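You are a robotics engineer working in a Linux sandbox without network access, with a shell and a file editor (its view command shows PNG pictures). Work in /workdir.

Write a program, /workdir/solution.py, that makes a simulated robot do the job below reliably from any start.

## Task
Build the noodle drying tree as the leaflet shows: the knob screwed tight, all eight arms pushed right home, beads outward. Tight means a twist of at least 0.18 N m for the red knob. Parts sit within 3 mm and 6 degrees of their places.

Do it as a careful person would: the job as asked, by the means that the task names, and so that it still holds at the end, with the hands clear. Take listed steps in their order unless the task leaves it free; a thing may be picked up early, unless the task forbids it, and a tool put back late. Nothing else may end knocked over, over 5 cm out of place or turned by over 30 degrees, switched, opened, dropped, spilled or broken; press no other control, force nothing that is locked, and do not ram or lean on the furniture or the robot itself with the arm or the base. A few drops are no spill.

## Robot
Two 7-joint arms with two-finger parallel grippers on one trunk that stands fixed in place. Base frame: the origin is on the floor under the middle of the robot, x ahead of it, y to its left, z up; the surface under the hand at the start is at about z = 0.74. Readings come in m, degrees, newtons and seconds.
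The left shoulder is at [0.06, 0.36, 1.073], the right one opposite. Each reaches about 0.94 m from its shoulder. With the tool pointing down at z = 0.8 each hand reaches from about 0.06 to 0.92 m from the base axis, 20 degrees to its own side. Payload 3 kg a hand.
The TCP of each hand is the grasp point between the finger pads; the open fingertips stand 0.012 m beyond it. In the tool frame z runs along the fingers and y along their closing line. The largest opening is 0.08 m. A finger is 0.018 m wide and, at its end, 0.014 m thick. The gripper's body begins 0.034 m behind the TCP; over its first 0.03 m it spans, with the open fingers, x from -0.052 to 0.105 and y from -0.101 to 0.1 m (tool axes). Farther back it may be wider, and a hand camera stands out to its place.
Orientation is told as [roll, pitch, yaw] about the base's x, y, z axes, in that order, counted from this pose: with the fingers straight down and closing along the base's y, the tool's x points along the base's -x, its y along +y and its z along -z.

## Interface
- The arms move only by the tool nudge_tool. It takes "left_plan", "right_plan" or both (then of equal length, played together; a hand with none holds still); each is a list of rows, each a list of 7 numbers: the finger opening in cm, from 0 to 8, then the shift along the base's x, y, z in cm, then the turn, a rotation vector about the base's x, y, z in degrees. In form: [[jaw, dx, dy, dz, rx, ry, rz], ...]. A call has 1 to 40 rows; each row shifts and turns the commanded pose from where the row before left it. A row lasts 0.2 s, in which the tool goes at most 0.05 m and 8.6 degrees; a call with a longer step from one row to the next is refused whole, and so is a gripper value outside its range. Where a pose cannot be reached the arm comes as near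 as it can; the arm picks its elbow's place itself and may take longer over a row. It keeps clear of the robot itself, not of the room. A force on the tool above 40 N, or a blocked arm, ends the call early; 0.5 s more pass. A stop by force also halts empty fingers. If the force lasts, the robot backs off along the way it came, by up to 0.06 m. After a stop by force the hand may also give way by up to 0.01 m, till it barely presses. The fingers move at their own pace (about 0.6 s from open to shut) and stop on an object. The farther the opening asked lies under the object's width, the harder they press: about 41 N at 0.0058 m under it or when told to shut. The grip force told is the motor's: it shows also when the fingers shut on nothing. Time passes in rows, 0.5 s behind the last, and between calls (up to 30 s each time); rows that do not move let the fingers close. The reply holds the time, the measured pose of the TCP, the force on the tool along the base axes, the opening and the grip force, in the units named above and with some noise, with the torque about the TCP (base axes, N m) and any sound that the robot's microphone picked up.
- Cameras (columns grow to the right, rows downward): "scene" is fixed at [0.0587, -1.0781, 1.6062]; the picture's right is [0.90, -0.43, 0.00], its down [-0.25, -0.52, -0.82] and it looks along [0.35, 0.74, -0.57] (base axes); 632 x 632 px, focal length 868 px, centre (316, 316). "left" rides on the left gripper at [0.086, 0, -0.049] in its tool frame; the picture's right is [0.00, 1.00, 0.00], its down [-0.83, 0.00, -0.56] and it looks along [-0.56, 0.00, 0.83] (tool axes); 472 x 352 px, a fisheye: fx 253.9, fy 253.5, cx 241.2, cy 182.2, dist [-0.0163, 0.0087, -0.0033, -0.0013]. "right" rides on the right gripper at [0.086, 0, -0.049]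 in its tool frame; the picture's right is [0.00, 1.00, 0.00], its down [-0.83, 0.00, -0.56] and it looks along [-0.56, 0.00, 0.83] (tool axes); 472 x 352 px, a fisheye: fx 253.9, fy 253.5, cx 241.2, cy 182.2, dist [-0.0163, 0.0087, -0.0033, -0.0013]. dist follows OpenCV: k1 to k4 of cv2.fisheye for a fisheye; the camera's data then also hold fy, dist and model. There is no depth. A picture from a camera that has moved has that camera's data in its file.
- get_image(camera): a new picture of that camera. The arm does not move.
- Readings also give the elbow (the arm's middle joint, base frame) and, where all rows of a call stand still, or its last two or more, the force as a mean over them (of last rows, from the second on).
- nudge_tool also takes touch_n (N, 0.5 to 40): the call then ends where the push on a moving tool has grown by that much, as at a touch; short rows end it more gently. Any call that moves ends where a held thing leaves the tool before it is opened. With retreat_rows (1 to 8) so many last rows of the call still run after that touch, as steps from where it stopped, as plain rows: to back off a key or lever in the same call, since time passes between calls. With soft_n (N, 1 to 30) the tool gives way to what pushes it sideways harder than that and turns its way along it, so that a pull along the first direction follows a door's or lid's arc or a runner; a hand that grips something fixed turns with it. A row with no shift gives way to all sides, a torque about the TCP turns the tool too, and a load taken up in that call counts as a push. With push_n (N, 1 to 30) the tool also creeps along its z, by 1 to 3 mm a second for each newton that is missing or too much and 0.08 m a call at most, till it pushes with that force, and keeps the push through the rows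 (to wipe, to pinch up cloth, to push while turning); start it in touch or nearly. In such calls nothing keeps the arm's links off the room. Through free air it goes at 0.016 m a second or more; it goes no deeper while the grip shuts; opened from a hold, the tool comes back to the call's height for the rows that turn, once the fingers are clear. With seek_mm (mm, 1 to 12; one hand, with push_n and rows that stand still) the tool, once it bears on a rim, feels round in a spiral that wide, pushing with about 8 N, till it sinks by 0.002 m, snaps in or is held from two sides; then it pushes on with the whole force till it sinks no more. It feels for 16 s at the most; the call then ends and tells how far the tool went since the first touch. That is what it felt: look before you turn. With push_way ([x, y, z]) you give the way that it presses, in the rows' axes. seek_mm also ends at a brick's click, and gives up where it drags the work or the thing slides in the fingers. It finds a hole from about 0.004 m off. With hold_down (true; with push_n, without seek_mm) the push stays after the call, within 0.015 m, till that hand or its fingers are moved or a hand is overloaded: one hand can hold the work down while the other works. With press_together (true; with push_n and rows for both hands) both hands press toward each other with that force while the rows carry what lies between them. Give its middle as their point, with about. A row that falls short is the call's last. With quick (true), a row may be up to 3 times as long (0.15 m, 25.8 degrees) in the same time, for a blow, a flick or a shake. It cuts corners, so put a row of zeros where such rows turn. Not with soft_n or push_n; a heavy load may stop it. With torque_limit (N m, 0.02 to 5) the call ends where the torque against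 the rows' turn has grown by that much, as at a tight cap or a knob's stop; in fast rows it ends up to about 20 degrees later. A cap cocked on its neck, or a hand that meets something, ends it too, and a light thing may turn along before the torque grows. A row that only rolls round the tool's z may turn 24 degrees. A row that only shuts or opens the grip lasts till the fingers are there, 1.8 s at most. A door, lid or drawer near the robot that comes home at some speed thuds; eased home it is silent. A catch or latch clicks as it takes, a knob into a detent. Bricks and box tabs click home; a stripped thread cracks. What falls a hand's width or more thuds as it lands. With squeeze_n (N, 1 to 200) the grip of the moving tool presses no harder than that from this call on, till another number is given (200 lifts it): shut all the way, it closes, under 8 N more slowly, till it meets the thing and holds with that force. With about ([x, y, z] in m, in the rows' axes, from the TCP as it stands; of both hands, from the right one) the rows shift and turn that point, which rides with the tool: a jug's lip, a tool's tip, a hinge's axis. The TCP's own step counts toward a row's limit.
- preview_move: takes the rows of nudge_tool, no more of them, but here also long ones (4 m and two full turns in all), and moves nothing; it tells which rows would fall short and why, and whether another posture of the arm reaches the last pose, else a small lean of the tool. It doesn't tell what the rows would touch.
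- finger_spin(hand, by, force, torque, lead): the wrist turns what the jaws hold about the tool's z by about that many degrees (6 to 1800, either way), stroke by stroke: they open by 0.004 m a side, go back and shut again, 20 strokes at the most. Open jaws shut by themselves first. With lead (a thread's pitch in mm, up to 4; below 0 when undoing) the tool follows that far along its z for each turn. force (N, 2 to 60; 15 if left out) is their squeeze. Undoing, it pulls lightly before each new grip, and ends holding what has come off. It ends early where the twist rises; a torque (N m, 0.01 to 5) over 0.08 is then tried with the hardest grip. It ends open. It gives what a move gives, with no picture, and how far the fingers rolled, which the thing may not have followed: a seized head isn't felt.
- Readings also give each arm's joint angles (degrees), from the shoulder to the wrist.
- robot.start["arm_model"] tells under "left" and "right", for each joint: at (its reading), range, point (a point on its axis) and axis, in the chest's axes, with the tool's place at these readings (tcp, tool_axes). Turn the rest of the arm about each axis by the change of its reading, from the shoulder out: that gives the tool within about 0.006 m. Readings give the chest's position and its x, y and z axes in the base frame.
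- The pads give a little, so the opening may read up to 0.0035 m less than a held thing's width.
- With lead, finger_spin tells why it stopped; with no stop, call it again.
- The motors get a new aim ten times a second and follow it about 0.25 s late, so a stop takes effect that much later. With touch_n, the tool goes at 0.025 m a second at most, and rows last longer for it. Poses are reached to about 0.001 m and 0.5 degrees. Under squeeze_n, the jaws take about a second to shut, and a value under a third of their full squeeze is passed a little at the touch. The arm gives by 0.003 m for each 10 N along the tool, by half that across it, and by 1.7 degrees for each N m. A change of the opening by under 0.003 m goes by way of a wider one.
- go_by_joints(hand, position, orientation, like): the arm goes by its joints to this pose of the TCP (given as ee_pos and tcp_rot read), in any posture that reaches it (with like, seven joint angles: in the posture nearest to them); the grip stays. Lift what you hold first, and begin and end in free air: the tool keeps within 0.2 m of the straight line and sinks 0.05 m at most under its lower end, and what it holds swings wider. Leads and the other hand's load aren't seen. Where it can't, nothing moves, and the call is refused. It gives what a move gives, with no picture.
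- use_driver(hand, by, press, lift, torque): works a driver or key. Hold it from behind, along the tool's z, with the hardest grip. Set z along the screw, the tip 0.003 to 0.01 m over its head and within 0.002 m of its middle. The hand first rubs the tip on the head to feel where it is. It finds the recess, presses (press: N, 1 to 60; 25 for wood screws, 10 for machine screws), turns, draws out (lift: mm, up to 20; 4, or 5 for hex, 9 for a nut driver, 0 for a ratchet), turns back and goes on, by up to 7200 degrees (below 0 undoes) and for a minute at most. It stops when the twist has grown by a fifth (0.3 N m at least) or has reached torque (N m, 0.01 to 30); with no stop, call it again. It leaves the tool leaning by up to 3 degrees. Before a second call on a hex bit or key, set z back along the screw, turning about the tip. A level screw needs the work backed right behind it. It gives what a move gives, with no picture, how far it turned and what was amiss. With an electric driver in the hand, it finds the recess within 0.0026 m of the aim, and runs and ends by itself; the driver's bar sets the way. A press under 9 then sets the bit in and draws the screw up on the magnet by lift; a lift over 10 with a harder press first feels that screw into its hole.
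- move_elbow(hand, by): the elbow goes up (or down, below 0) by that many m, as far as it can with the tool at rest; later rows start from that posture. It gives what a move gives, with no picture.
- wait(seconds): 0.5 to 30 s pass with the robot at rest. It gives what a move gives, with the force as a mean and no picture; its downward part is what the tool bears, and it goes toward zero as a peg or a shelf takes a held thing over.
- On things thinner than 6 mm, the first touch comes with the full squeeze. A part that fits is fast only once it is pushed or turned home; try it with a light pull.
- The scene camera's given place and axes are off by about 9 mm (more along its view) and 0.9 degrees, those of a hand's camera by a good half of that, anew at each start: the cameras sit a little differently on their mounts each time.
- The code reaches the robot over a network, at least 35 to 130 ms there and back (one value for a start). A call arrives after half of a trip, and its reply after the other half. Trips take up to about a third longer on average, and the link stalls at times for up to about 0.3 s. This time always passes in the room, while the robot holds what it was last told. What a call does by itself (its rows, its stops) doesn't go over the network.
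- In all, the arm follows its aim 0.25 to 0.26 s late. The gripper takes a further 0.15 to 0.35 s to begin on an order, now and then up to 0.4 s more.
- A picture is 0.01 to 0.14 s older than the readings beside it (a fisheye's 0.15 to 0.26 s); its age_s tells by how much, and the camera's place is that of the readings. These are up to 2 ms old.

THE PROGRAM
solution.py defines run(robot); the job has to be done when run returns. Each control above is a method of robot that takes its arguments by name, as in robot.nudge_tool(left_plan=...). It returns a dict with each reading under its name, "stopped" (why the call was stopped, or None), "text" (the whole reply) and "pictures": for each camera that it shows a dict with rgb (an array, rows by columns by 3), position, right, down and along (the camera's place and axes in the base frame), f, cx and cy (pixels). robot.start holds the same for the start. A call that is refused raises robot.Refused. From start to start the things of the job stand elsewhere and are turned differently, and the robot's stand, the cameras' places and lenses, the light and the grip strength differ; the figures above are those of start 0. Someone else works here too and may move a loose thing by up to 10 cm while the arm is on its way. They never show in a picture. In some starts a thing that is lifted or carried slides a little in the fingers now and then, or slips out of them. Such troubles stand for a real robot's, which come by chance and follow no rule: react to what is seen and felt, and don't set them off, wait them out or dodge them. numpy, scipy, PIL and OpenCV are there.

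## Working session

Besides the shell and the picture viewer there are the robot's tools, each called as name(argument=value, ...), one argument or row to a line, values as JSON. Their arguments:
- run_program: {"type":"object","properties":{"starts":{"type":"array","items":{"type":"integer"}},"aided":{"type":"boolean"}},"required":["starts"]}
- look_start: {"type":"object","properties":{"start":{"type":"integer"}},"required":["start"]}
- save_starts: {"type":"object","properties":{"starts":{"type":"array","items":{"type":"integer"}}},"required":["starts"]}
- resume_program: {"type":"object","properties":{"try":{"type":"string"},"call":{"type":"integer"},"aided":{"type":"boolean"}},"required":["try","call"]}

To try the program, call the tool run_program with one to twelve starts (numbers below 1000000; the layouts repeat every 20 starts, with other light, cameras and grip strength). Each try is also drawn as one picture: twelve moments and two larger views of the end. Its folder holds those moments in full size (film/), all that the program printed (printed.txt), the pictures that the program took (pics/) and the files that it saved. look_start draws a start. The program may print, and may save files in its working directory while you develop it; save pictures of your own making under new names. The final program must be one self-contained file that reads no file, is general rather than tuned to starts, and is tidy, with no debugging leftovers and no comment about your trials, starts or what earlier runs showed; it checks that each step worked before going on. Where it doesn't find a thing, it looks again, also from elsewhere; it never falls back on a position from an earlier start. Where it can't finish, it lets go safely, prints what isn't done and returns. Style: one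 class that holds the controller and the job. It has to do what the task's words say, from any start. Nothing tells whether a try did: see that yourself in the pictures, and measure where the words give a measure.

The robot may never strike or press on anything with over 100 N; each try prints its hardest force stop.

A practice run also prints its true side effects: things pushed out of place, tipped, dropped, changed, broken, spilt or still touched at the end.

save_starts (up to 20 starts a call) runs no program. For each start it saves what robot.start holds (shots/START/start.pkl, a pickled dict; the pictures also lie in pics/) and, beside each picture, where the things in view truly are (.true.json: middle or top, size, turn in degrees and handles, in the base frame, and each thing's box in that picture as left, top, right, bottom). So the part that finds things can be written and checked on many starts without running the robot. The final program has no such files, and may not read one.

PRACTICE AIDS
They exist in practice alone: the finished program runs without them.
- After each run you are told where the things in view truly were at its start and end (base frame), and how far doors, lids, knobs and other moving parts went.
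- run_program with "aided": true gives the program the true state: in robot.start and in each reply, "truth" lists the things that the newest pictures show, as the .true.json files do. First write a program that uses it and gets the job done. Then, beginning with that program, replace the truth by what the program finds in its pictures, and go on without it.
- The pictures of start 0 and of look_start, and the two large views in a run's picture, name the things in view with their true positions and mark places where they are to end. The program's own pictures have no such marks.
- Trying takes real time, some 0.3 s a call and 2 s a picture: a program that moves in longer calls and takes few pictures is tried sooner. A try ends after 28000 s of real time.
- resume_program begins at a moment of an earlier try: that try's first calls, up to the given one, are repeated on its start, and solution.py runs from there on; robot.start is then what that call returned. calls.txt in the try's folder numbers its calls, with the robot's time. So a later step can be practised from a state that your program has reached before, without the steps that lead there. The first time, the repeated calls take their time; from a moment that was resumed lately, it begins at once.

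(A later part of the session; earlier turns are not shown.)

```bash
cd /workdir; cat src/d_job.py
```

```text
    # ------------------------------------------------------------ checking the tree and the load

    def see_foot(self, views):
        fit = self.refine("foot", self.foot, views, (1, 0.1, 0.05, 1), (8, 4, 2))
        if fit.support > 0.45 and not self.fitted:
            self.place_foot(fit.pose)
        return fit.support > 0.45

    def see_fitted(self, kind, views):
        """Fits the post, or the hub on it, with the lean that the socket allows; tells whether it is there."""
        fit = fit_outline(FITTED_SHAPES[kind], views,
                          lambda values, view: inv(self.camera(view)) @ self.post @ nudged(values) @ SEATS[kind],
                          (0.2, 0.2, 0.15, 1, 1, 3 if kind == "post" else 0.01), (22, 12, 6, 3, 2))
        post = self.post @ nudged(fit.values)
        if fit.support < 0.4 or post[2, 2] < np.cos(np.radians(4)):
            return False
        if kind == "hub":
            turned, weight = sum((bore_offset(view, inv(self.camera(view)) @ post @ SEATS["hub"], hole)
                                  for view in views for hole in range(8) if hole not in self.filled), np.zeros(2))
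            post = post @ yawed(turned / (weight + 0.003))
        self.post = post
        return True

    def see_knob(self, views):
        """How far the knob stands above its seat, or None if it is not on the post."""
        seat = self.post @ SEATS["knob"]
        fit = self.refine("knob", seat @ move(0, 0, THREAD_TRAVEL / 2), views, (0.7, 4, 2, 1))
        return (inv(seat) @ fit.pose)[2, 3] if fit.support > 0.5 else None

    def see_arm(self, hole, views):
        """The pose of the arm in this hole, or None if there is none."""
        fits = []
        for out, droop, play in ((0, 1.8, 0.03), (0.008, 2.7, 1), (0.016, 5, 2)):
            start = self.hub() @ hole_pose(hole) @ move(0, 0, out) @ turn(0, droop, 0)
            fit = fit_outline(FITTED_SHAPES["arm"], views,
                              lambda values, view: inv(self.camera(view)) @ start @ nudged(values),
                              (2 * play, 0.5, 5, 3, play, 0.1), (14, 7, 3, 2))
            rod, bead = fit.shares
            fits.append((rod + np.nan_to_num(bead) - 10 * out, rod, start @ nudged(fit.values)))
        _, share, pose = max(fits, key=lambda fit: fit[0])
        return pose if share > 0.45 else None

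    def tree_views(self):
        target, views = apply(self.hub(), HOLE_HEIGHT * UP), []
        for distance, pitch in [(0.21, -8), (0.21, -8)] + [(0.25, 20), (0.24, 5)] * bool(self.filled):
            views.append(self.look(target, distance, pitch, earlier=views, hands=views and [views[0].hand], variety=3))
        return views

    def follow_foot(self):
        """Finds a foot that was moved, keeping above whatever stands in it; returns new views of the tree."""
        def move_to(foot):
            change = foot @ yawed(90 * round(twist_between(foot, self.foot) / 90)) @ inv(self.foot)
            self.foot, self.post = change @ self.foot, change @ self.post

        for round_no in range(2):
            for _, place in self.candidates("foot", self.survey(round_no))[:1]:
                move_to(move((place - self.foot)[:3, 3]) @ self.foot)
                views = self.tree_views()
                foot = self.confirm("foot", self.foot, views)
                if foot is not None:
                    move_to(foot)
                    return views
        raise RuntimeError("the foot is not to be seen")

    def review(self):
        """Looks at the tree and notes which parts really are on it, and which arms are not right home."""
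        views = self.tree_views()
        if not (self.see_foot(views) or self.see_fitted("hub", views)):
            views = self.follow_foot()
        self.fitted = (["post", "hub"] if self.see_fitted("hub", views) else
                       ["post"] if self.see_fitted("post", views) else [])
        height = self.see_knob(views) if "hub" in self.fitted else None
        self.fitted += ["knob"] * (height is not None)
        self.tight = self.tight and height is not None and height < 0.003
        arms = {hole: self.see_arm(hole, views) for hole in range(8) if self.tight}
        self.filled = {hole for hole, pose in arms.items() if pose is not None}
        out = {hole: (inv(self.hub() @ hole_pose(hole)) @ arms[hole])[2, 3] for hole in self.filled}
        self.proud = {hole: arms[hole] for hole in out if out[hole] > PROUD * (2 if self.tried[hole] > 1 else 1)}
        self.doubtful = False

    def measure_load(self, view):
        """Finds how the part really sits between the fingers, where it may have slid or swung."""
        load = self.load[view.hand]

        def slid(values):
            return PADS @ nudged(values) @ inv(PADS)

        def fit_from(start, reaches):
            fit = fit_outline(HELD_SHAPES[load.kind], [view],
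                              lambda values, _: inv(self.mount[view.hand]) @ slid(values) @ start,
                              PLAY[load.kind], reaches)
            fit.pose = slid(fit.values) @ start
            return fit

        best = fit_from(load.pose, (8, 4, 2.5, 2))
        if best.support < 0.5:
            starts = itertools.product((-9, 0, 9), (-4, 0, 4), (-24, -12, 0, 12, 24))
            fits = [fit_from(slid([x, 0, z, 0, swing, 0]) @ load.pose, (16, 8, 4, 2)) for x, z, swing in starts]
            other = max(fits, key=lambda fit: fit.support)
            best = other if other.support > max(0.55, best.support + 0.1) else best
        if best.support < 0.3:
            raise RuntimeError(f"the {load.kind} does not sit in the fingers as it should")
        load.pose = best.pose

    # ------------------------------------------------------------ picking up and putting on

    def grasp(self, hand, kind, pose, grip, approach):
        """Comes the last bit along the approach, stays just clear of what the part lies on, and shuts the fingers."""
        tool = pose @ grip
        floor = max(self.table + 0.001, (tool @ PADS)[2, 3] - FINGER_ROOM[kind])
        tool[2, 3] += max(0, floor - lowest(tool[None], finger_boxes(OPENING[kind]))[0])
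        self.settle(hand, move(0.028 * approach) @ tool)
        touched = self.shift(hand, -0.028 * approach, 0.004, touch_n=3)
        if touched or self.state[hand + "_contact_force"] @ approach > 1.8:
            self.shift(hand, 0.0012 * approach)
        if (self.tool(hand) - pose @ grip)[:3, 3] @ approach < SHALLOW:
            self.set_opening(hand, 0)
            if abs(self.state[hand + "_grip_width"] - HELD_WIDTH[kind]) < 0.003:
                offset = (inv(self.tool(hand)) @ pose @ grip)[:3, 3] * [1, 0, 1]
                self.load[hand] = SimpleNamespace(kind=kind, pose=move(offset) @ inv(grip), home=pose)
                return
        self.release(hand, kind, approach)
        raise RuntimeError(f"the fingers did not close on the {kind}")

    def release(self, hand, kind, away):
        self.load[hand] = None
        self.set_opening(hand, OPENING[kind])
        self.shift(hand, 0.05 * away, 0.01)

    def fetch(self, hand, kind, number, grip, roll=0):
        """Picks up a loose part, after a last look that it still lies where it was seen."""
        pose = self.loose[kind][number] @ yawed(roll)
        self.opening[hand] = OPENING[kind]
        self.travel(hand, move(0.06 * UP) @ pose @ grip)
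        fit = self.refine(kind, pose, [self.picture(hand)], (2, 0.2, 0.1, 2), (8, 4, 2.5, 2))
        others, self.loose[kind] = self.loose[kind][:number] + self.loose[kind][number + 1:], []
        if fit.support < 0.45:
            raise RuntimeError(f"the {kind} no longer lies where it was")
        if self.blocked(hand, fit.pose @ grip, OPENING[kind]):
            raise RuntimeError(f"there is no room to pick up the {kind} this way")
        self.grasp(hand, kind, fit.pose, grip, UP)
        self.loose[kind] = others
        self.shift(hand, 0.04 * UP, 0.008)

    def put_back(self, hand):
        """Lays the load down where it came from; one that already sits in the tree is only let go."""
        load = self.load[hand]
        if load.home is None:
            return self.release(hand, load.kind, -self.aim[hand][:3, 2])
        self.travel(hand, move(0.05 * UP) @ load.home @ inv(load.pose))
        self.shift(hand, -0.058 * UP, 0.003, touch_n=3)
        self.loose[load.kind] = []
        return self.release(hand, load.kind, UP)

    def faces_seat(self, hand):
        """Whether the hand's camera has the seat in view while the load goes on."""
        load = self.load[hand]
        return load.pose[0, 2] < 0 if load.kind == "arm" else load.pose[2, 2] < -0.8

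    def sight_tree(self, view):
        """Finds the tree's lean in a picture that also shows the load."""
        load, known = self.load[view.hand], self.post
        view = masked(view, self.camera(view), bulk(load.kind, view.tool @ load.pose))
        if not self.see_fitted(self.fitted[:2][-1], [view]):
            raise RuntimeError("the tree is not where it was")
        if load.kind != "arm":
            self.post = known

    def line_up(self, hand, seat, heights):
        """Brings the load before its seat on the tree, aiming it by looks from these heights above that place."""
        load = self.load[hand]
        if load.kind == "arm" and not self.faces_seat(hand):
            self.sight_tree(self.look(apply(self.hub(), HOLE_HEIGHT * UP), 0.22, 5, aside=28, hands=[hand]))
        before = seat @ move(0, 0, ENTRY[load.kind] + STANDOFF)

        def place(height):
            return move(height * UP) @ self.post @ before @ inv(load.pose)

        self.travel(hand, place(heights[0]))
        for lower in (*heights[1:], 0):
            view = self.picture(hand)
            self.measure_load(view)
            if self.faces_seat(hand):
                self.sight_tree(view)
            if self.blocked(hand, self.post @ seat @ inv(load.pose), HELD_WIDTH[load.kind]):
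                raise RuntimeError(f"there is no room to put the {load.kind} on this way")
            if self.line(hand, place(lower), 0.005, touch_n=5):
                self.shift(hand, heights[0] * UP)
                raise RuntimeError(f"the {load.kind} touched something before its seat")

    def shortfall(self, hand, seat):
        return (inv(self.post @ seat) @ self.tool(hand) @ self.load[hand].pose)[2, 3]

    def push_in(self, hand, seat, beyond, force, seated):
        """Pushes the load along its axis till it bears; where it is not seated then, it tries a little aside."""
        load, target = self.load[hand], self.post @ seat
        gap, axis = ENTRY[load.kind] + STANDOFF / 2, target[:3, 2]
        for x, y, pitch, twist in AIMS[load.kind]:
            self.settle(hand, target @ nudged([x, y, 1000 * gap, 0, pitch, twist]) @ inv(load.pose))
            bears = self.shift(hand, -(self.shortfall(hand, seat) + beyond) * axis, 0.0013, touch_n=force)
            if bears and seated():
                return
            self.shift(hand, (gap - self.shortfall(hand, seat)) * axis, 0.003)
            if not bears:
                break
        self.shift(hand, STANDOFF * axis)
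        raise RuntimeError(f"the {load.kind} does not go onto its seat")

    def ease_in(self, hand, seat, force):
        """Keeps a steady push on the load and gives way sideways, till it goes no deeper; returns the shortfall."""
        way, short = -(self.post @ seat)[:3, 2], self.shortfall(hand, seat)
        for _ in range(5):
            self.play(hand, [self.aim[hand]] * 12, push_n=force, push_way=way.tolist(), soft_n=1)
            before, short = short, self.shortfall(hand, seat)
            if before - short < 0.0007 or short < -0.006:
                break
        return short

    def feel_socket(self, hand):
        """Tells by a light push to the side whether walls are round the post's lower end."""
        self.shift(hand, 0.002 * UP)
        start = self.tool(hand)
        walled = self.shift(hand, 0.006 * start[:3, 1], 0.0004, touch_n=2)
        self.line(hand, start)
        if not walled:
            self.shift(hand, (ENTRY["post"] + STANDOFF) * UP)
            raise RuntimeError("the foot's socket is not where it was")
        return True

    def weigh(self, hand):
        return -self.note(self.robot.wait(seconds=1.5))[hand + "_mean force"][2]

    def feel_thread(self, hand, own_weight):
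        """Tells by a light pull whether the knob has caught the thread, for then the post comes along."""
        self.shift(hand, 0.0045 * UP, 0.002)
        caught = self.weigh(hand) > own_weight + 0.8
        self.shift(hand, -0.006 * UP, 0.001, touch_n=4)
        return caught

    def choose_grip(self, kind, pose):
        """The hand, grip and seat with which the part is easiest both to pick up and to put on."""
        dislikes, grips = (np.array(column) for column in zip(*GRIPS[kind]))
        balls, options = self.obstacles(without=[kind]), []
        for hand in HANDS:
            pick = self.worst_effort(hand, pose @ grips, [0 * UP, 0.06 * UP], OPENING[kind], balls)
            pick += dislikes + 40 * abs((pose @ grips)[:, 2, 1])
            for quarter in range(4):
                seat = SEATS[kind] @ yawed(90 * quarter)
                tools = self.post @ seat @ grips
                rise = ENTRY[kind] + STANDOFF + 0.03
                cost = pick + self.worst_effort(hand, tools, [0 * UP, rise * UP], OPENING[kind], balls)
                cost += norm(rotvec(tools @ inv(pose @ grips)), axis=1) / 120 + 2 * self.tried[kind, hand, quarter]
                options.append((cost.min(), hand, quarter, grips[cost.argmin()], seat))
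        cost, hand, quarter, grip, seat = min(options, key=lambda option: option[0])
        self.tried[kind, hand, quarter] += 1
        return hand, grip, seat

    def carry_on(self, kind):
        """Fetches the post, the hub or the knob and lowers it onto its seat; returns the hand that holds it."""
        hand, grip, seat = self.choose_grip(kind, self.locate(kind)[0])
        self.fetch(hand, kind, 0, grip)
        self.line_up(hand, seat, (0.03, 0))
        short = functools.partial(self.shortfall, hand, seat)
        if kind == "post":
            self.push_in(hand, seat, 0.015, 7, lambda: short() < 0.015 and self.feel_socket(hand))
        elif kind == "hub":
            self.push_in(hand, seat, 0.008, 7, lambda: short() < 0.005)
        else:
            own_weight = self.weigh(hand)
            self.push_in(hand, seat, 0.002, 3, lambda: short() < 0.012 and self.feel_thread(hand, own_weight))
        self.fitted.append(kind)
        return hand

    # ------------------------------------------------------------ the steps of the leaflet

    def fit_upright(self, kind):
        hand = self.carry_on(kind)
        self.release(hand, kind, -self.aim[hand][:3, 2])
        self.review()
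        if kind not in self.fitted:
            raise RuntimeError(f"the {kind} did not stay in place")

    def reach_for_knob(self):
        """Puts open fingers round the knob on the post, straight from above; returns the hand."""
        tools = np.array([self.post @ SEATS["knob"] @ top_grip(KNOB_GRIP + THREAD_TRAVEL / 2, yaw, 0)
                          for yaw in range(0, 360, 15)])
        costs = {hand: self.worst_effort(hand, tools, [0 * UP, 0.06 * UP], OPENING["knob"], self.obstacles())
                 for hand in HANDS}
        hand = min(HANDS, key=lambda hand: costs[hand].mean())
        tool = tools[costs[hand].argmin()]
        self.opening[hand] = OPENING["knob"]
        self.travel(hand, move(0.05 * UP) @ tool)
        self.settle(hand, move(0.05 * UP) @ tool)
        if self.shift(hand, -0.05 * UP, 0.005, touch_n=5):
            self.shift(hand, 0.05 * UP)
            raise RuntimeError("the fingers do not get round the knob")
        return hand

    def tip_knob(self, pose):
        """Picks up a knob that stands on its head, to put it back on its side, from where it can be stood up."""
        body, balls = move(apply(pose, KNOB_GRIP * UP)), self.obstacles(without=["knob"])
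        picks, puts = (np.array([body @ top_grip(0, yaw, lean) for yaw in range(0, 360, 15)]) for lean in (50, -20))
        costs = np.array([sum(self.effort(hand, tools, OPENING["knob"], balls)[0] for tools in (picks, puts))
                          for hand in HANDS])
        side, number = np.unravel_index(costs.argmin(), costs.shape)
        self.fetch(HANDS[side], "knob", 0, inv(pose) @ picks[number])
        self.load[HANDS[side]].home = puts[number] @ inv(picks[number]) @ pose

    def fit_knob(self):
        hand = None
        if "knob" not in self.fitted:
            if self.locate("knob")[0][2, 2] < -0.85:
                return self.tip_knob(self.loose["knob"][0])
            hand = self.carry_on("knob")
            self.load[hand] = None
            if self.aim[hand][2, 2] > -0.998:
                self.release(hand, "knob", UP)
                hand = None
        hand = hand or self.reach_for_knob()
        self.tight = self.screw_down(hand)
        self.release(hand, "knob", UP)
        self.review()
        if not self.tight:
            raise RuntimeError("the knob is not tight on its seat")

    def screw_down(self, hand):
        """Spins the knob down, then turns it slowly with a firm grip; tells whether the twist rose to TIGHT."""
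        centre = self.aim[hand][:2, 3]
        for _ in range(5):
            reply = self.note(self.robot.finger_spin(hand=hand, by=720, force=20, torque=0.8 * TIGHT, lead=1.0))
            tool = self.aim[hand] = self.tool(hand)
            self.opening[hand] = self.state[hand + "_grip_width"]
            if self.opening[hand] < HELD_WIDTH["knob"] - 0.005:
                break
            self.line(hand, move(*centre, tool[2, 3]) @ yawed(twist_between(DOWN, tool)) @ DOWN)
            if reply["stopped"]:
                self.set_opening(hand, 0)
                start = self.aim[hand]
                stopped = self.play(hand, [start @ yawed(0.6 * row) for row in range(1, 41)], torque_limit=TIGHT)
                if "torque" in (stopped or ""):
                    return True
        return False

    def arm_costs(self, hand, poses, rolls, way):
        """Costs by pose, grip and roll of holding an arm there: alone, and added by an arm in each hole."""
        grips = np.array([[yawed(roll) @ grip for roll in rolls] for _, grip in GRIPS["arm"]])
        seated, drawn = ((np.array(poses) @ move(0, 0, out))[:, None, None] @ grips for out in (0, way))
        tools = np.array([seated, move(0.07 * UP) @ drawn] + [drawn, seated @ move(-0.05 * UP)] * (way > 0))
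        shape, tools = tools.shape[:4], tools.reshape(-1, 4, 4)
        alone, links = self.effort(hand, tools, OPENING["arm"], self.obstacles(holes=(), without=["arm"]))
        beside = [self.crowding(tools, links, OPENING["arm"], bulk("arm", self.hub() @ hole_pose(k))) for k in range(8)]
        return alone.reshape(shape).max(0) + abs(rolls) / 40, np.reshape(beside, (8, *shape)).max(1)

    def arm_dislikes(self, holes):
        """Dislike by hand, hole and grip; it grows with each try."""
        return np.array([[[dislike + 2 * self.tried[hand, hole, number]
                           for number, (dislike, _) in enumerate(GRIPS["arm"])] for hole in holes] for hand in HANDS])

    def plan_arm(self, rods):
        """Plans all arms that are left, the first four side by side, and returns how to fit the next one."""
        empty = [hole for hole in range(8) if hole not in self.filled]
        seats = [self.hub() @ hole_pose(hole) for hole in empty]
        picks = [self.arm_costs(hand, rods, ARM_ROLLS[:3], 0) for hand in HANDS]
        puts = [self.arm_costs(hand, seats, ARM_ROLLS, ENTRY["arm"] + STANDOFF) for hand in HANDS]
        dislikes = self.arm_dislikes(empty)

        def given(tables, filled):
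            return np.array([alone + beside[list(filled)].sum(0) for alone, beside in tables])

        @functools.cache
        def totals(filled):
            """Costs by hole, rod, hand and grip."""
            pick, put = given(picks, filled).min(-1), given(puts, filled).min(-1) + dislikes
            return put.transpose(1, 0, 2)[:, None] + pick.transpose(1, 0, 2)

        halves = [{(first + k) % 8 for k in range(4)} for first in range(8)]
        halves = [half for half in halves if half >= self.filled or half <= self.filled] or [self.filled]
        plans = []
        for half in halves:
            early, late = (itertools.permutations(hole for hole in empty if (hole in half) == inside)
                           for inside in (True, False))
            for order in {(first + last)[:len(rods)] for first, last in itertools.product(early, late)}:
                costs = np.array([totals(frozenset(self.filled.union(order[:step])))[empty.index(hole)].min((1, 2))
                                  for step, hole in enumerate(order)])
                steps, chosen = linear_sum_assignment(costs)
                plans.append((costs[steps, chosen].sum(), order[0], chosen[0]))
        _, hole, rod = min(plans)
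        costs = totals(frozenset(self.filled))[empty.index(hole), rod]
        side, number = np.unravel_index(costs.argmin(), costs.shape)
        self.tried[HANDS[side], hole, number] += 1
        pick_roll = ARM_ROLLS[given(picks, self.filled)[side, rod, number].argmin()]
        put_roll = ARM_ROLLS[given(puts, self.filled)[side, empty.index(hole), number].argmin()]
        return SimpleNamespace(hand=HANDS[side], hole=hole, rod=rod, roll=pick_roll - put_roll, cost=costs.min(),
                               grip=yawed(put_roll) @ GRIPS["arm"][number][1])

    def press_home(self, hand, hole, in_view):
        """Presses an arm that is in its hole right home and lets go. The tree leans away under the push, so the
        depth is checked by sight, and the hand lets the tree come nearly back before it opens."""
        self.filled.add(hole)
        self.load[hand].home = None
        at_rest, seat = self.post, SEATS["hub"] @ hole_pose(hole)
        for force in (4, 4.5) if in_view else (4,):
            if in_view:
                if not self.see_fitted("hub", [self.picture(hand)]) or self.shortfall(hand, seat) < PROUD:
                    break
                aimed = nudged([0, 0, 1000 * self.shortfall(hand, seat), 0, -0.5, 0])
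                self.line(hand, self.post @ seat @ aimed @ inv(self.load[hand].pose))
            self.ease_in(hand, seat, force)
        self.post = at_rest
        self.shift(hand, max(0, -0.002 - self.shortfall(hand, seat)) * (self.post @ seat)[:3, 2], 0.0008, soft_n=1)
        self.release(hand, "arm", -self.aim[hand][:3, 2])
        self.doubtful = len(self.filled) == 8 or not in_view
        if not self.doubtful:
            views = [self.picture(hand)]
            self.doubtful = not self.see_fitted("hub", views) or self.see_arm(hole, views) is None

    def fit_arm(self):
        plan = self.plan_arm(self.locate("arm", 8 - len(self.filled)))
        seat = SEATS["hub"] @ hole_pose(plan.hole)
        self.fetch(plan.hand, "arm", plan.rod, plan.grip, plan.roll)
        self.line_up(plan.hand, seat, (0.075, 0.04))
        self.push_in(plan.hand, seat, 0.02, 3, lambda: self.ease_in(plan.hand, seat, 3.5) < 0.004)
        self.press_home(plan.hand, plan.hole, self.faces_seat(plan.hand))

    def press_again(self):
        """Takes hold of an arm that stands proud in its hole and presses it home."""
        hole, pose = self.proud.popitem()
        tables = [self.arm_costs(hand, [pose], ARM_ROLLS, STANDOFF) for hand in HANDS]
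        costs = np.array([alone[0] + beside[list(self.filled - {hole}), 0].sum(0) for alone, beside in tables])
        costs += self.arm_dislikes([hole])[:, 0, :, None]
        side, number, roll = np.unravel_index(costs.argmin(), costs.shape)
        hand, grip = HANDS[side], yawed(ARM_ROLLS[roll]) @ GRIPS["arm"][number][1]
        self.tried[hand, hole, number] += 1
        back = -(pose @ grip)[:3, 2]
        self.opening[hand] = OPENING["arm"]
        self.travel(hand, move(0.05 * back) @ pose @ grip)
        self.grasp(hand, "arm", pose, grip, back)
        self.tried[hole] += 1
        self.press_home(hand, hole, False)

    # ------------------------------------------------------------ the whole job

    def left_to_do(self):
        items = [f"the {kind} is not on" for kind in SEATS if kind not in self.fitted]
        items += ["the knob is not tight"] * (not self.tight)
        items += [f"{8 - len(self.filled)} of the arms are not in"] * (len(self.filled) < 8)
        items += [f"{len(self.proud)} of the arms are not right home"] * bool(self.proud)
        return items + ["the tree is not checked"] * self.doubtful

    def next_step(self):
        holding = [hand for hand in HANDS if self.load[hand]]
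        if holding:
            self.put_back(holding[0])
        elif not self.calibrated:
            self.take_stock()
        elif self.doubtful:
            self.review()
        elif len(self.fitted) < 2:
            self.fit_upright("hub" if self.fitted else "post")
        elif not self.tight:
            self.fit_knob()
        elif self.proud:
            self.press_again()
        else:
            self.fit_arm()

    def attempt(self, step, *arguments):
        try:
            step(*arguments)
        except (RuntimeError, self.robot.Refused) as setback:
            print(f"Setback: {setback}")
            self.doubtful = True

    def set_down(self, hand):
        """The last resort with a load: straight down till it bears, and let go."""
        self.shift(hand, (self.table - self.aim[hand][2, 3]) * UP, 0.004, touch_n=3)
        self.release(hand, self.load[hand].kind, UP)

    def build(self):
        """Works step by step; after any setback it puts down what it holds and looks how far the tree really is."""
        farthest, fruitless = 0, 0
        while self.left_to_do() and fruitless < PATIENCE:
            self.attempt(self.next_step)
            progress = len(self.fitted) + self.tight + len(self.filled)
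            farthest, fruitless = max(farthest, progress), 0 if progress > farthest else fruitless + 1
        undone = self.left_to_do()
        for hand in HANDS:
            for way in (self.put_back, self.set_down):
                if self.load[hand]:
                    self.attempt(way, hand)
            self.attempt(self.park, hand)
        print("Not done: " + "; ".join(undone) if undone else "The drying tree is built.")
```

```bash
cd /workdir; cat src/c_class.py
```

```text
# ---------------------------------------------------------------- ways to hold the parts

OPENING = {"post": 0.05, "hub": 0.06, "knob": 0.056, "arm": 0.022}
HELD_WIDTH = {"post": 0.0236, "hub": 0.033, "knob": 0.031, "arm": 0.009}
FINGER_ROOM = {"post": 0.03, "hub": 0.0085, "knob": 0.03, "arm": 0.013}
HUB_GRIP, KNOB_GRIP = 0.036, 0.019
ARM_ROLLS = np.array([0, 12, -12, 25, -25, 40, -40, 55, -55, 70, -70])
PADS = move(0, 0, 0.004)
ENTRY = {"post": SOCKET_TOP - SOCKET_FLOOR, "hub": POST_LENGTH - POST_SHOULDER, "knob": THREAD_TRAVEL + 0.002,
         "arm": HUB_RADIUS - HOLE_BOTTOM}
# How far a part is expected to sit off its grip: mm along and degrees about the tool's axes.
PLAY = {"post": (2, 0.5, 2, 0.3, 3, 0.3), "hub": (0.5, 0.3, 2, 0.2, 1, 5), "knob": (0.1, 0.1, 3, 0.1, 0.1, 0.1),
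        "arm": (3, 0.5, 4, 0.5, 0.5, 0.5)}
# How to aim a part, in turn, until it goes on: mm along its x and y, degrees about its y and z. An arm's x points
# down; it is aimed a little high and tip down, since the tree leans away under the push and its hole rises.
SIDESTEPS = [(2, 0, 0, 0), (-2, 0, 0, 0), (0, 2, 0, 0), (0, -2, 0, 0)]
SQUARE_AIMS = [(0, 0, 0, 0), (0, 0, 0, 3), (0, 0, 0, -3), *SIDESTEPS, (0, 0, 0, 6), (0, 0, 0, -6)]
AIMS = {"post": SQUARE_AIMS, "hub": SQUARE_AIMS, "knob": [(0, 0, 0, 0), *SIDESTEPS],
        "arm": [(-0.8, 0, -0.7, 0), (-3.5, 0, -2.5, 0), (2.5, 0, -0.7, 0), (-0.8, 4, -0.7, 0), (-0.8, -4, -0.7, 0),
                (-6, 2, 1, 0), (-6, -2, 1, 0), (-9.5, 0, 3, 0)]}
STANDOFF = 0.014
SHALLOW = 0.007
PROUD = 0.0013
TIGHT = 0.26
BLOCKED = 28
FELL_SHORT = "fell short"
PATIENCE = 24


def side_grip(station, pitch, roll=0, flipped=False):
    """The tool's pose in the frame of a lying post or arm; the camera faces the part's first end unless flipped."""
    return (move(0, 0, station) @ yawed(roll) @ inv(LYING) @ turn(0, pitch, 0) @ yawed(180 * flipped)
            @ DOWN @ inv(PADS))


def top_grip(height, yaw, lean):
    return move(0, 0, height) @ yawed(yaw) @ turn(0, lean, 0) @ DOWN @ inv(PADS)


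# Each entry is (dislike, grip).
GRIPS = {
    "post": [(abs(pitch - 22) / 15 + abs(station - 0.11) * 20 + 3 * flipped, side_grip(station, pitch, 0, flipped))
             for station in (0.11, 0.14) for pitch in (22, 12, 0, -12) for flipped in (False, True)],
    "hub": [(abs(lean) / 8, top_grip(HUB_GRIP, yaw, lean)) for yaw in range(0, 360, 15)
            for lean in (0, 10, -10, 20, -20)],
    "knob": [(abs(lean) / 4, top_grip(KNOB_GRIP, yaw, lean)) for yaw in range(0, 360, 15)
             for lean in (0, 12, -12, 24, -24, 55, -55, 70, -70, 90, -90)],
    "arm": [(dislike, side_grip(station, pitch, 0, flipped)) for dislike, station, pitch, flipped in (
        (0, 0.08, 20, False), (0.3, 0.08, 30, False), (0.8, 0.08, 42, False), (0.4, 0.07, 13, False),
        (4, 0.08, 12, True), (4, 0.08, 0, True), (4, 0.088, -14, True), (4.5, 0.09, -24, True))],
}


class TreeBuilder:
    """Drives the robot through the job. A RuntimeError marks a step that has to be tried again."""

    def __init__(self, robot):
        self.robot = robot
        self.state = dict(robot.start)
        chest = move(self.state["chest position"])
        chest[:3, :3] = np.array(self.state["chest axes"]).T
        self.arms = {hand: arm_from_model(self.state["arm_model"][hand], chest) for hand in HANDS}
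        self.aim = {hand: self.tool(hand) for hand in HANDS}
        self.opening = {hand: min(0.08, self.state[hand + "_grip_width"]) for hand in HANDS}
        self.mount = {hand: CAMERA_MOUNT for hand in HANDS}
        self.balance = {hand: np.ones(3, np.float32) for hand in HANDS}
        self.load = {hand: None for hand in HANDS}
        self.table = 0.74
        self.parking = {hand: parking_of(self.arms[hand], self.table) for hand in HANDS}
        self.scenery = np.empty((0, 4))
        self.loose = {kind: [] for kind in OPENING}
        self.foot = None
        self.post = None
        self.fitted = []
        self.tight = False
        self.filled = set()
        self.proud = {}
        self.calibrated = False
        self.doubtful = False
        self.tried = Counter()

    # ------------------------------------------------------------ readings and plain moves

    def note(self, reply):
        self.state.update(reply)
        return reply

    def tool(self, hand):
        pose = move(self.state[hand + "_ee_pos"])
        pose[:3, :3] = Rotation.from_euler("xyz", self.state[hand + "_tcp_rot"], degrees=True).as_matrix()
        return pose @ DOWN

    def joints(self, hand):
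        return np.array(self.state[hand + "_joint angles"], float)

    def plan_of(self, hand, poses):
        """The poses as the rows that the robot takes."""
        poses = np.array([self.aim[hand], *poses])
        turns = rotvec(poses[1:, :3, :3] @ np.swapaxes(poses[:-1, :3, :3], 1, 2))
        rows = np.c_[np.full(len(turns), 100 * self.opening[hand]), 100 * np.diff(poses[:, :3, 3], axis=0), turns]
        return {hand + "_plan": rows.tolist()}

    def play(self, hand, poses, **options):
        """Sends the tool through the poses, one a row; returns why it stopped early, if it did."""
        for first in range(0, len(poses), 40):
            part = poses[first:first + 40]
            reply = self.note(self.robot.nudge_tool(**self.plan_of(hand, part), **options))
            stopped, tool = reply["stopped"], self.tool(hand)
            astray = norm((tool - part[-1])[:3, 3]) > 0.008 and "soft_n" not in options
            if not stopped and (astray or "out of reach" in reply["text"]):
                stopped = FELL_SHORT
            self.aim[hand] = tool if stopped or "soft_n" in options else part[-1]
            self.check_load(hand)
            if stopped:
                return stopped
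        return None

    def line(self, hand, goal, step=0.02, **options):
        return self.play(hand, rows_to(self.aim[hand], goal, step), **options)

    def shift(self, hand, offset, step=0.015, **options):
        return self.line(hand, move(offset) @ self.aim[hand], step, **options)

    def settle(self, hand, goal):
        """Goes to a pose close by and takes out what error the readings still show."""
        if self.line(hand, goal, 0.005, touch_n=6):
            return
        for _ in range(3):
            tool = self.tool(hand)
            offset, twist = goal[:3, 3] - tool[:3, 3], rotvec(goal @ inv(tool))
            if norm(offset) > 0.012 or norm(twist) > 3:
                raise RuntimeError("the arm does not get to where it is sent")
            if norm(offset) < 0.0009 and norm(twist) < 0.5:
                break
            self.aim[hand] = move(-0.7 * offset) @ goal @ turn(-0.7 * twist @ goal[:3, :3])
            self.line(hand, goal)

    def set_opening(self, hand, opening):
        self.opening[hand] = opening
        self.play(hand, [self.aim[hand]] * 4)

    def check_load(self, hand):
        load = self.load[hand]
        if load and self.state[hand + "_grip_width"] < 0.4 * HELD_WIDTH[load.kind]:
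            self.load[hand], self.loose[load.kind] = None, []
            raise RuntimeError(f"the {load.kind} slipped out of the fingers")

    # ------------------------------------------------------------ choosing poses and routes

    def hub(self):
        return self.post @ SEATS["hub"]

    def tree_balls(self, holes):
        balls = [np.empty((0, 4))] if self.foot is None else [bulk("foot", self.foot)]
        balls += [bulk(kind, self.post @ SEATS[kind]) for kind in self.fitted]
        return np.concatenate(balls + [bulk("arm", self.hub() @ hole_pose(k)) for k in holes])

    def obstacles(self, holes=None, without=()):
        """Balls round all that the hand must keep clear of, leaving out the scenery or given kinds of loose part."""
        balls = [self.tree_balls(self.filled if holes is None else holes)] + [self.scenery] * ("scenery" not in without)
        balls += [bulk(kind, pose) for kind, poses in self.loose.items() if kind not in without for pose in poses]
        for arm in self.arms.values():
            balls.append(np.c_[arm.points[0] - np.outer([0, 0.1, 0.2, 0.3], UP), [0.135, 0.085, 0.085, 0.1]])
        return np.concatenate(balls)

    def crowding(self, tools, links, opening, balls, load=None, berth=0):
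        """Cost of hand, wrist and load coming near the balls; berth asks for a wider gap than the least."""
        spots = np.concatenate([tools[:, :3, 3], links[0].reshape(-1, 3)])
        outside = np.maximum(spots.min(0) - balls[:, :3], balls[:, :3] - spots.max(0))
        balls = balls[outside.max(1) < 0.155 + np.max(berth) + balls[:, 3]]
        if not len(balls):
            return np.zeros(len(tools))
        cost = (squeeze(box_gaps(tools, PALM_BOXES, balls).min(1), 0.016 + berth)
                + squeeze(box_gaps(tools, finger_boxes(opening), balls).min(1), 0.006 + berth)
                + squeeze(ball_gaps(*links, balls).min(1), 0.035 + berth / 2))
        if load:
            held = bulk(load.kind, load.pose)
            cost += squeeze(ball_gaps(apply(tools, held[:, :3]), held[:, 3], balls).min(1), 0.008 + berth)
        return cost

    def effort(self, hand, tools, opening, balls, solved=None, load=None, berth=0):
        """Cost of each tool pose for reach, joint limits and clearance, and the wrist's balls there."""
        arm = self.arms[hand]
        joints, miss = solved or posture_for(arm, tools)
        centres, radii = link_balls(arm, joints)
        headroom = np.minimum(lowest(tools, PALM_BOXES), (centres[..., 2] - radii).min(1)) - self.table
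        tips = lowest(tools, finger_boxes(opening)) + SHALLOW - self.table
        cost = strain(arm, joints, miss) + squeeze(headroom, 0.035) + squeeze(tips, 0.002)
        hopeful = cost < 100
        if hopeful.any():
            balls = np.r_[balls, self.parking[OTHER[hand]].balls]
            berth = np.broadcast_to(berth, len(tools))[hopeful]
            cost[hopeful] += self.crowding(tools[hopeful], (centres[hopeful], radii), opening, balls, load, berth)
        return cost, (centres, radii)

    def worst_effort(self, hand, tools, offsets, opening, balls):
        """The largest cost of each tool pose when it is also shifted by each of the offsets."""
        stacked = np.concatenate([move(offset) @ tools for offset in offsets])
        return self.effort(hand, stacked, opening, balls)[0].reshape(len(offsets), -1).max(0)

    def route_costs(self, hand, routes):
        """Follows each route as the arm will and rates its worst spots; away from its ends it needs a wide berth."""
        length = max(map(len, routes))
        poses = np.array([np.concatenate([route, route[[-1] * (length - len(route))]]) for route in routes])
        joints, track = np.tile(self.joints(hand), (len(routes), 1)), []
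        for row in range(length):
            joints, miss = inverse(self.arms[hand], poses[:, row], joints, 2)
            track.append(np.c_[joints, miss])
        real = np.arange(2 * length - 1) < np.array([2 * len(route) - 1 for route in routes])[:, None]
        poses, track, load = with_midpoints(poses), with_midpoints(np.stack(track, 1))[real], self.load[hand]
        from_start, from_goal = (norm((poses - end)[..., :3, 3], axis=-1) for end in (self.aim[hand], poses[0, -1]))
        berth = np.clip(0.3 * np.minimum(from_start, from_goal) - 0.01, 0, 0.045)[real]
        tools, opening = poses[real], HELD_WIDTH[load.kind] if load else self.opening[hand]
        cost = self.effort(hand, tools, opening, self.obstacles(), (track[:, :7], track[:, 7]), load, berth)[0]
        bottom = lowest(tools, finger_boxes(opening))
        if load:
            held = bulk(load.kind, load.pose)
            bottom = np.minimum(bottom, (apply(tools, held[:, :3])[..., 2] - held[:, 3]).min(1))
        costs = np.zeros(real.shape)
        costs[real] = cost + squeeze(bottom - self.table - 0.02, 0.02)
        unavoidable = costs[:, 0].min() * np.clip(1.5 - from_start / 0.06, 0, 1)
        costs = np.maximum(0, costs - unavoidable)
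        return costs.max(1), 0.5 * costs.max(1) + 0.075 * costs.sum(1) + 0.0075 * real.sum(1)

    def routes(self, hand, goal, effort):
        """Rows that lead to the goal: straight, by way of a greater height, or also sloping and round about."""
        start, shoulder = self.aim[hand], self.arms[hand].points[0]

        def exits(pose, height):
            ways = [UP]
            if effort > 1:
                ways += [UP + 0.6 * unit((shoulder - pose[:3, 3]) * [1, 1, 0])]
                ways += [-pose[:3, 2]] * int(0.35 < -pose[2, 2] < 0.99)
            rise = max(0, height - pose[2, 3])
            return [move(way * rise / way[2]) @ pose for way in (ways if rise > 0.01 else ways[:1])]

        found = []
        for height in self.table + np.array([0.13, 0.21, 0.29, 0.35, 0.42] if effort else [0.0]):
            for first, last, way_round in itertools.product(exits(start, height), exits(goal, height), (0, 1, -1)):
                if abs(twist_between(first, last) + 360 * way_round) > 320:
                    continue
                across = rows_to(first, last, 0.04, way_round)
                bows = [np.zeros(3)] + [shoulder + [0.42, 0, 0] - across[len(across) // 2, :3, 3]] * (effort > 2)
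                for bow in bows:
                    bowed = across.copy()
                    bowed[:-1, :2, 3] += 0.5 * np.outer(np.sin(np.linspace(0, np.pi, len(across))[1:]), bow[:2])
                    found.append(evened([start, *rows_to(start, first, 0.03), *bowed, *rows_to(last, goal, 0.03)]))
        return found

    def find_route(self, hand, goal):
        """The best route to the goal that is free and that the robot says it can follow, or None."""
        options = []
        for effort, good_enough in enumerate((0.5, 2, 8, BLOCKED)):
            routes = self.routes(hand, goal, effort)
            options = sorted([*options, *zip(*self.route_costs(hand, routes), routes)], key=lambda option: option[1])
            for _ in range(3):
                if not options or options[0][0] > good_enough:
                    break
                route = options.pop(0)[2]
                thinned = route[::-1][::len(route) // 40 + 1][::-1]
                if hand + " hand would fall short" not in self.robot.preview_move(**self.plan_of(hand, thinned)):
                    return [*route, goal]
        return None

    def travel(self, hand, goal, making_room=True):
        """Takes the hand to the goal through free air, setting out afresh if the arm gets wound up."""
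        if making_room:
            self.park(OTHER[hand])
        for afresh in (False, True):
            if afresh or self.wound_up(hand):
                self.unwind(hand)
            self.raise_elbow(hand)
            route = self.find_route(hand, goal)
            stopped = self.play(hand, route) if route else FELL_SHORT
            if not stopped and (afresh or not self.wound_up(hand)):
                return self.raise_elbow(hand)
            if stopped not in (None, FELL_SHORT):
                raise RuntimeError(f"the {hand} arm was held up on its way: {stopped}")
        raise RuntimeError(f"no free way for the {hand} arm")

    def wound_up(self, hand):
        return abs(self.joints(hand)[2]) > 75

    def blocked(self, hand, tool, opening):
        """Whether the arm, going on from its present posture, cannot take this pose close by or meets a part.
        The scenery is mapped too large for so fine a test; the last stretch is felt."""
        solved = inverse(self.arms[hand], tool[None], self.joints(hand)[None], 6)
        return self.effort(hand, tool[None], opening, self.obstacles(without=["scenery"]), solved)[0][0] > BLOCKED

    def raise_elbow(self, hand):
        """Brings an elbow that has drifted sideways back up."""
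        arm = self.arms[hand]
        relaxed = posture_for(arm, self.aim[hand][None])[0]
        wanted, present = forward(arm, np.array([relaxed[0], self.joints(hand)]))[1][:, 3, 2]
        if wanted > present + 0.02:
            self.note(self.robot.move_elbow(hand=hand, by=float(wanted - present)))

    def unwind(self, hand):
        """Takes the hand high up, and from there by its joints into its parking posture."""
        parking, high = self.parking[hand], self.aim[hand].copy()
        if high[2, 3] < parking.pose[2, 3] - 0.02:
            high[:3, 3] += (parking.pose - high)[:3, 3] * [0.3, 0.3, 1]
            route = self.find_route(hand, high)
            if not route or self.play(hand, route):
                roomy = self.arms[hand].points[0] + [0.5, 0, 0] - self.aim[hand][:3, 3]
                self.shift(hand, 0.04 * (UP + unit(roomy * [1, 1, 0])), 0.005, touch_n=3)
                if self.aim[hand][2, 3] < parking.pose[2, 3] - 0.05:
                    raise RuntimeError(f"the {hand} arm does not get up")
        self.note(self.robot.go_by_joints(hand=hand, position=parking.pose[:3, 3].tolist(),
                                          orientation=[0.0, 0.0, 0.0], like=parking.joints.tolist()))
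        self.aim[hand] = parking.pose

    def park(self, hand):
        """Takes the hand up and aside, and unwinds the arm there."""
        if norm((self.aim[hand] - self.parking[hand].pose)[:3, 3]) > 0.02:
            self.travel(hand, self.parking[hand].pose, making_room=False)
            if abs(self.joints(hand) - self.parking[hand].joints).max() > 25:
                self.unwind(hand)

    # ------------------------------------------------------------ seeing

    def picture(self, hand):
        """A white-balanced picture from the hand's camera, taken once the hand stands still."""
        for _ in range(4):
            before = self.tool(hand)
            self.note(self.robot.wait(seconds=0.5))
            if norm(self.tool(hand)[:3, 3] - before[:3, 3]) < 0.0004:
                break
        self.check_load(hand)
        shot = self.robot.get_image(camera=hand)["pictures"][hand]
        lens = SimpleNamespace(focal=np.array([shot["f"], shot["fy"]]), centre=np.array([shot["cx"], shot["cy"]]),
                               dist=np.array(shot["dist"]))
        rgb = np.asarray(shot["rgb"], np.float32)
        table = (rgb[..., 2] > 1.2 * rgb[..., 0]) & (rgb[..., 2] > 1.08 * rgb[..., 1]) & (rgb.sum(2) > 100)
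        if table.mean() > 0.08:
            self.balance[hand] = (TABLE_COLOUR / np.median(rgb[table], 0)).astype(np.float32)
        rgb = rgb * self.balance[hand]
        clear = clear_pixels(lens, rgb.shape[:2], self.mount[hand], self.state[hand + "_grip_width"])
        return SimpleNamespace(hand=hand, tool=self.tool(hand), lens=lens, rgb=rgb, tints=tints(rgb), clear=clear,
                               well_clear=cv2.erode(clear, np.ones((19, 19))))

    def camera(self, view):
        return view.tool @ self.mount[view.hand]

    def free_hands(self):
        return [hand for hand in HANDS if not self.load[hand]]

    def look(self, target, distance, pitch=25, roll=0, aside=0, earlier=(), hands=None, variety=0):
        """Takes a picture of the target with the hand and heading that are easiest and differ from earlier views."""
        sight = distance * (turn(8, aside, 0) @ move(UP))[:3, 3]
        stances = [(0, pitch, roll, 1), (1.5, pitch - 15, roll / 2, 1), (3, 0, 0, 1), (4, -15, 0, 1),
                   (9, 0, 0, 1.4), (12, 0, 0, 1.9)]
        options = []
        for hand in hands or self.free_hands():
            tools = np.array([move(target) @ yawed(yaw) @ turn(lean_x, lean_y, 0) @ DOWN
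                              @ move(-apply(self.mount[hand], farther * sight))
                              for _, lean_y, lean_x, farther in stances for yaw in range(0, 360, 15)])
            cost = self.worst_effort(hand, tools, [0 * UP, -0.015 * UP], 0.08, self.obstacles())
            cost += np.repeat([stance[0] for stance in stances], 24)
            cost += norm(rotvec(tools @ inv(self.aim[hand])), axis=1) / 150
            cost += 2 * norm(tools[:, :3, 3] - self.aim[hand][:3, 3], axis=1)
            for view in earlier:
                cost += 5 * np.exp(-norm((tools @ self.mount[hand] - self.camera(view))[:, :3, 3], axis=1) / 0.05)
                cost += variety * np.exp(-norm(rotvec(tools @ inv(view.tool)), axis=1) / 60)
            options.append((cost.min(), hand, tools[cost.argmin()]))
        _, hand, tool = min(options, key=lambda option: option[0])
        if not self.load[hand]:
            self.opening[hand] = 0.08
        self.travel(hand, tool)
        return self.picture(hand)

    def survey(self, round_no=0):
        """Pictures of the whole table from high up; later rounds look from other places."""
        views = []
        for hand in self.free_hands():
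            side = np.sign(self.arms[hand].points[0, 1])
            self.opening[hand] = 0.08
            stations = [[(0.42, 0.33, 20, 0), (0.64, 0.22, 10, 0)],
                        [(0.4, 0.12, 25, -20), (0.6, 0.45, 12, 0), (0.6, -0.05, 8, -25)]][round_no % 2]
            for x, y, pitch, yaw in stations:
                self.travel(hand, move(x, side * y, self.table + 0.37) @ yawed(side * yaw) @ turn(0, pitch, 0) @ DOWN)
                views.append(self.picture(hand))
        return views

    def candidates(self, kind, views):
        xs, ys = np.arange(0.1, 1.2, 0.003), np.arange(-0.8, 0.8, 0.003)
        maps = seen_from_above(views, [self.camera(view) for view in views], xs, ys, self.table + 0.02)
        if kind != "foot":
            maps["white"] *= np.hypot(*np.meshgrid(xs - self.foot[0, 3], ys - self.foot[1, 3])) > 0.1
        maps["on table"] = ndimage.binary_dilation(table_area(maps["table"]), iterations=5)
        return match_pattern(kind, maps, xs, ys, self.table)

    def map_scenery(self, views):
        self.scenery = standing_things(views, [self.camera(view) for view in views], self.table)
        self.prune_scenery()

    def prune_scenery(self):
        """Leaves as scenery only the standing things that are not parts of the tree."""
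        parts = np.concatenate([self.tree_balls(()), *(bulk(kind, pose) for kind, poses in self.loose.items()
                                                       for pose in poses)])
        gaps = (norm(self.scenery[:, None, :2] - parts[:, :2], axis=2) - parts[:, 3]).min(1, initial=1)
        self.scenery = self.scenery[gaps > 0.03]

    def refine(self, kind, pose, views, spread, reaches=(10, 5, 2.5, 2), shape=None):
        """Fits a standing or lying part; spread is (sideways mm, height mm, tilt and heading degrees)."""
        sideways, height, tilt, yaw = spread
        middle = move(middle_of(kind, pose))

        def placed(values):
            return middle @ nudged(values) @ inv(middle) @ pose

        fit = fit_outline(shape or SHAPES[kind], views, lambda values, view: inv(self.camera(view)) @ placed(values),
                          [sideways, sideways, height, tilt, tilt, yaw], reaches)
        fit.pose = placed(fit.values)
        return fit

    def square_up(self, kind, pose, views):
        """Turns a round part about its axis until its square hole fits the pictures."""
        fits = [self.refine(kind, pose @ yawed(yaw), views, (0.3, 0.1, 0.1, 15), (4, 3, 2)) for yaw in range(0, 90, 15)]
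        square = 2 if kind == "foot" else 1
        return max(fits, key=lambda fit: fit.support + np.nan_to_num(fit.shares[square])).pose

    def levelled(self, kind, pose):
        """The part's usual resting pose at this place, or None if it does not rest that way."""
        resting, middle = PATTERNS[kind][0], middle_of(kind, pose)
        level = yawed(twist_between(resting, pose)) @ resting
        level[:3, 3] += np.r_[middle[:2], self.table] - middle_of(kind, level) * [1, 1, 0]
        return level if norm(middle_of(kind, level) - middle) < 0.004 and level[:3, 2] @ pose[:3, 2] > 0.995 else None

    def confirm(self, kind, pose, views):
        """The exact pose of a part that seems to lie at pose, or None if the close views do not show it there."""
        pose = self.refine(kind, pose, views, (8, 8, 3, 4), (14, 8, 4), SHAPES[kind][:1 + (kind == "arm")]).pose
        level = self.levelled(kind, pose)
        pose, play = (pose, 3) if level is None else (level, 0.1)
        if kind in ("foot", "hub"):
            pose = self.square_up(kind, pose, views)
        fit = self.refine(kind, pose, views, (3, play, play, 10), (4, 2.5, 2))
        if kind == "knob" and (level is None or fit.support < 0.8):
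            middle = move(apply(fit.pose, 0.017 * UP))
            starts = [middle @ yawed(yaw) @ turn(0, tilt, 0) @ move(0, 0, -0.017)
                      for yaw in range(0, 360, 30) for tilt in (90, 130, 175)]
            toppled = max((self.refine(kind, start, views, (4, 3, 1, 15), (10, 6, 4, 2.5, 2)) for start in starts),
                          key=lambda fit: fit.support)
            fit = toppled if toppled.support > fit.support + 0.05 else fit
        return fit.pose if fit.support > 0.5 and not (kind == "arm" and fit.shares[1] < 0.25) else None

    def inspect(self, kind, target, found):
        """Looks closely at a place from two sides, and adds the parts that are confirmed there to found."""
        distance = 0.17 if kind in ("hub", "knob") else 0.22
        close = [self.look(target, distance)]
        close.append(self.look(target, distance, 5, earlier=close, hands=[close[0].hand]))
        for score, pose in self.candidates(kind, close[:1])[:10]:
            if score > 0.3 and norm(middle_of(kind, pose) - target) < 0.13:
                pose = self.confirm(kind, pose, close)
                if pose is not None and all(norm(middle_of(kind, pose) - middle_of(kind, other)) > 0.009
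                                            for other in found):
                    found.append(pose)

    def pick_out(self, kind, count, views):
        """Takes close looks at the likeliest places in the views until count parts are confirmed."""
        found, looked, tall = [], [], self.scenery[self.scenery[:, 2] > self.table + 0.07]
        places = [middle_of(kind, pose) for _, pose in self.candidates(kind, views)]
        places = [place for place in places if norm(tall[:, :2] - place[:2], axis=1).min(initial=1) > 0.03][:count + 4]
        for target in places:
            if len(found) >= count or any(norm(target - place) < 0.07 for place in looked):
                continue
            if kind == "arm":
                target = np.mean([place for place in places if norm(place - target) < 0.125], 0)
            looked.append(target)
            self.attempt(self.inspect, kind, target, found)
        return found

    def search(self, kind, count=1):
        """Looks over the table afresh, from ever other places, until count parts of this kind are found."""
        found = []
        for round_no in range(3):
            views = self.survey(round_no)
            found = max(found, self.pick_out(kind, count, views), key=len)
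            if len(found) >= count or (found and round_no):
                return found
        raise RuntimeError(f"no {kind} is to be seen on the table")

    def locate(self, kind, count=1):
        if not self.loose[kind]:
            self.loose[kind] = self.search(kind, count)
            self.prune_scenery()
        return self.loose[kind]

    def calibrate(self, foot):
        """Finds how the hands' cameras really sit, and the foot's exact pose, from many views of the foot."""
        views = []
        for hand in HANDS[::-1]:
            own = []
            for distance, pitch, roll, aside in ((0.33, 20, 0, 30), (0.2, 35, 0, 0), (0.21, 20, 28, -12),
                                                 (0.2, -5, 0, 0), (0.21, 20, -28, 12), (0.33, 20, 0, -30)):
                own.append(self.look(foot[:3, 3] + 0.03 * UP, distance, pitch, roll, aside, own, [hand], variety=3))
            views += own
        for shape, size, reaches in ((SHAPES["foot"][:1], 1, (25, 14, 7, 4)), (SHAPES["foot"], 0.5, (4, 2.5, 2, 2))):
            def mounted(values, hand):
                return self.mount[hand] @ nudged(values[6:] if hand == "left" else values)

            def standing(values):
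                return move(values[12:15] / 1000) @ foot @ yawed(values[15])

            fit = fit_outline(shape, views,
                              lambda values, view: inv(view.tool @ mounted(values, view.hand)) @ standing(values),
                              size * np.array([8, 8, 8, 1, 1, 1] * 2 + [15, 15, 10, 5]), reaches)
            self.mount = {hand: mounted(fit.values, hand) for hand in HANDS}
            foot = standing(fit.values)
            if size == 1:
                foot = self.square_up("foot", foot, views[1::3])
        if fit.support < 0.6:
            raise RuntimeError("the views of the foot do not agree")
        self.table = foot[2, 3]
        self.place_foot(foot)
        return views

    def place_foot(self, foot):
        self.foot, self.post = foot, foot @ move(0, 0, SOCKET_FLOOR)

    def take_stock(self):
        """Finds the foot, calibrates the cameras on it, and finds all other parts."""
        self.foot, views = None, []
        for round_no in range(3):
            views += self.survey(round_no)
            feet = self.candidates("foot", views)
            if feet and feet[0][0] > 0.6:
                break
        if not feet:
            raise RuntimeError("the foot is not to be seen")
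        self.foot = feet[0][1]
        for kind in self.loose:
            self.loose[kind] = [pose for _, pose in self.candidates(kind, views)[:8 if kind == "arm" else 1]]
        self.map_scenery(views)
        views += self.calibrate(self.foot)
        for kind in ("knob", "hub", "arm", "post"):
            self.loose[kind] = self.pick_out(kind, 8 if kind == "arm" else 1, views)
        self.map_scenery(views)
        self.calibrated = self.doubtful = True
```

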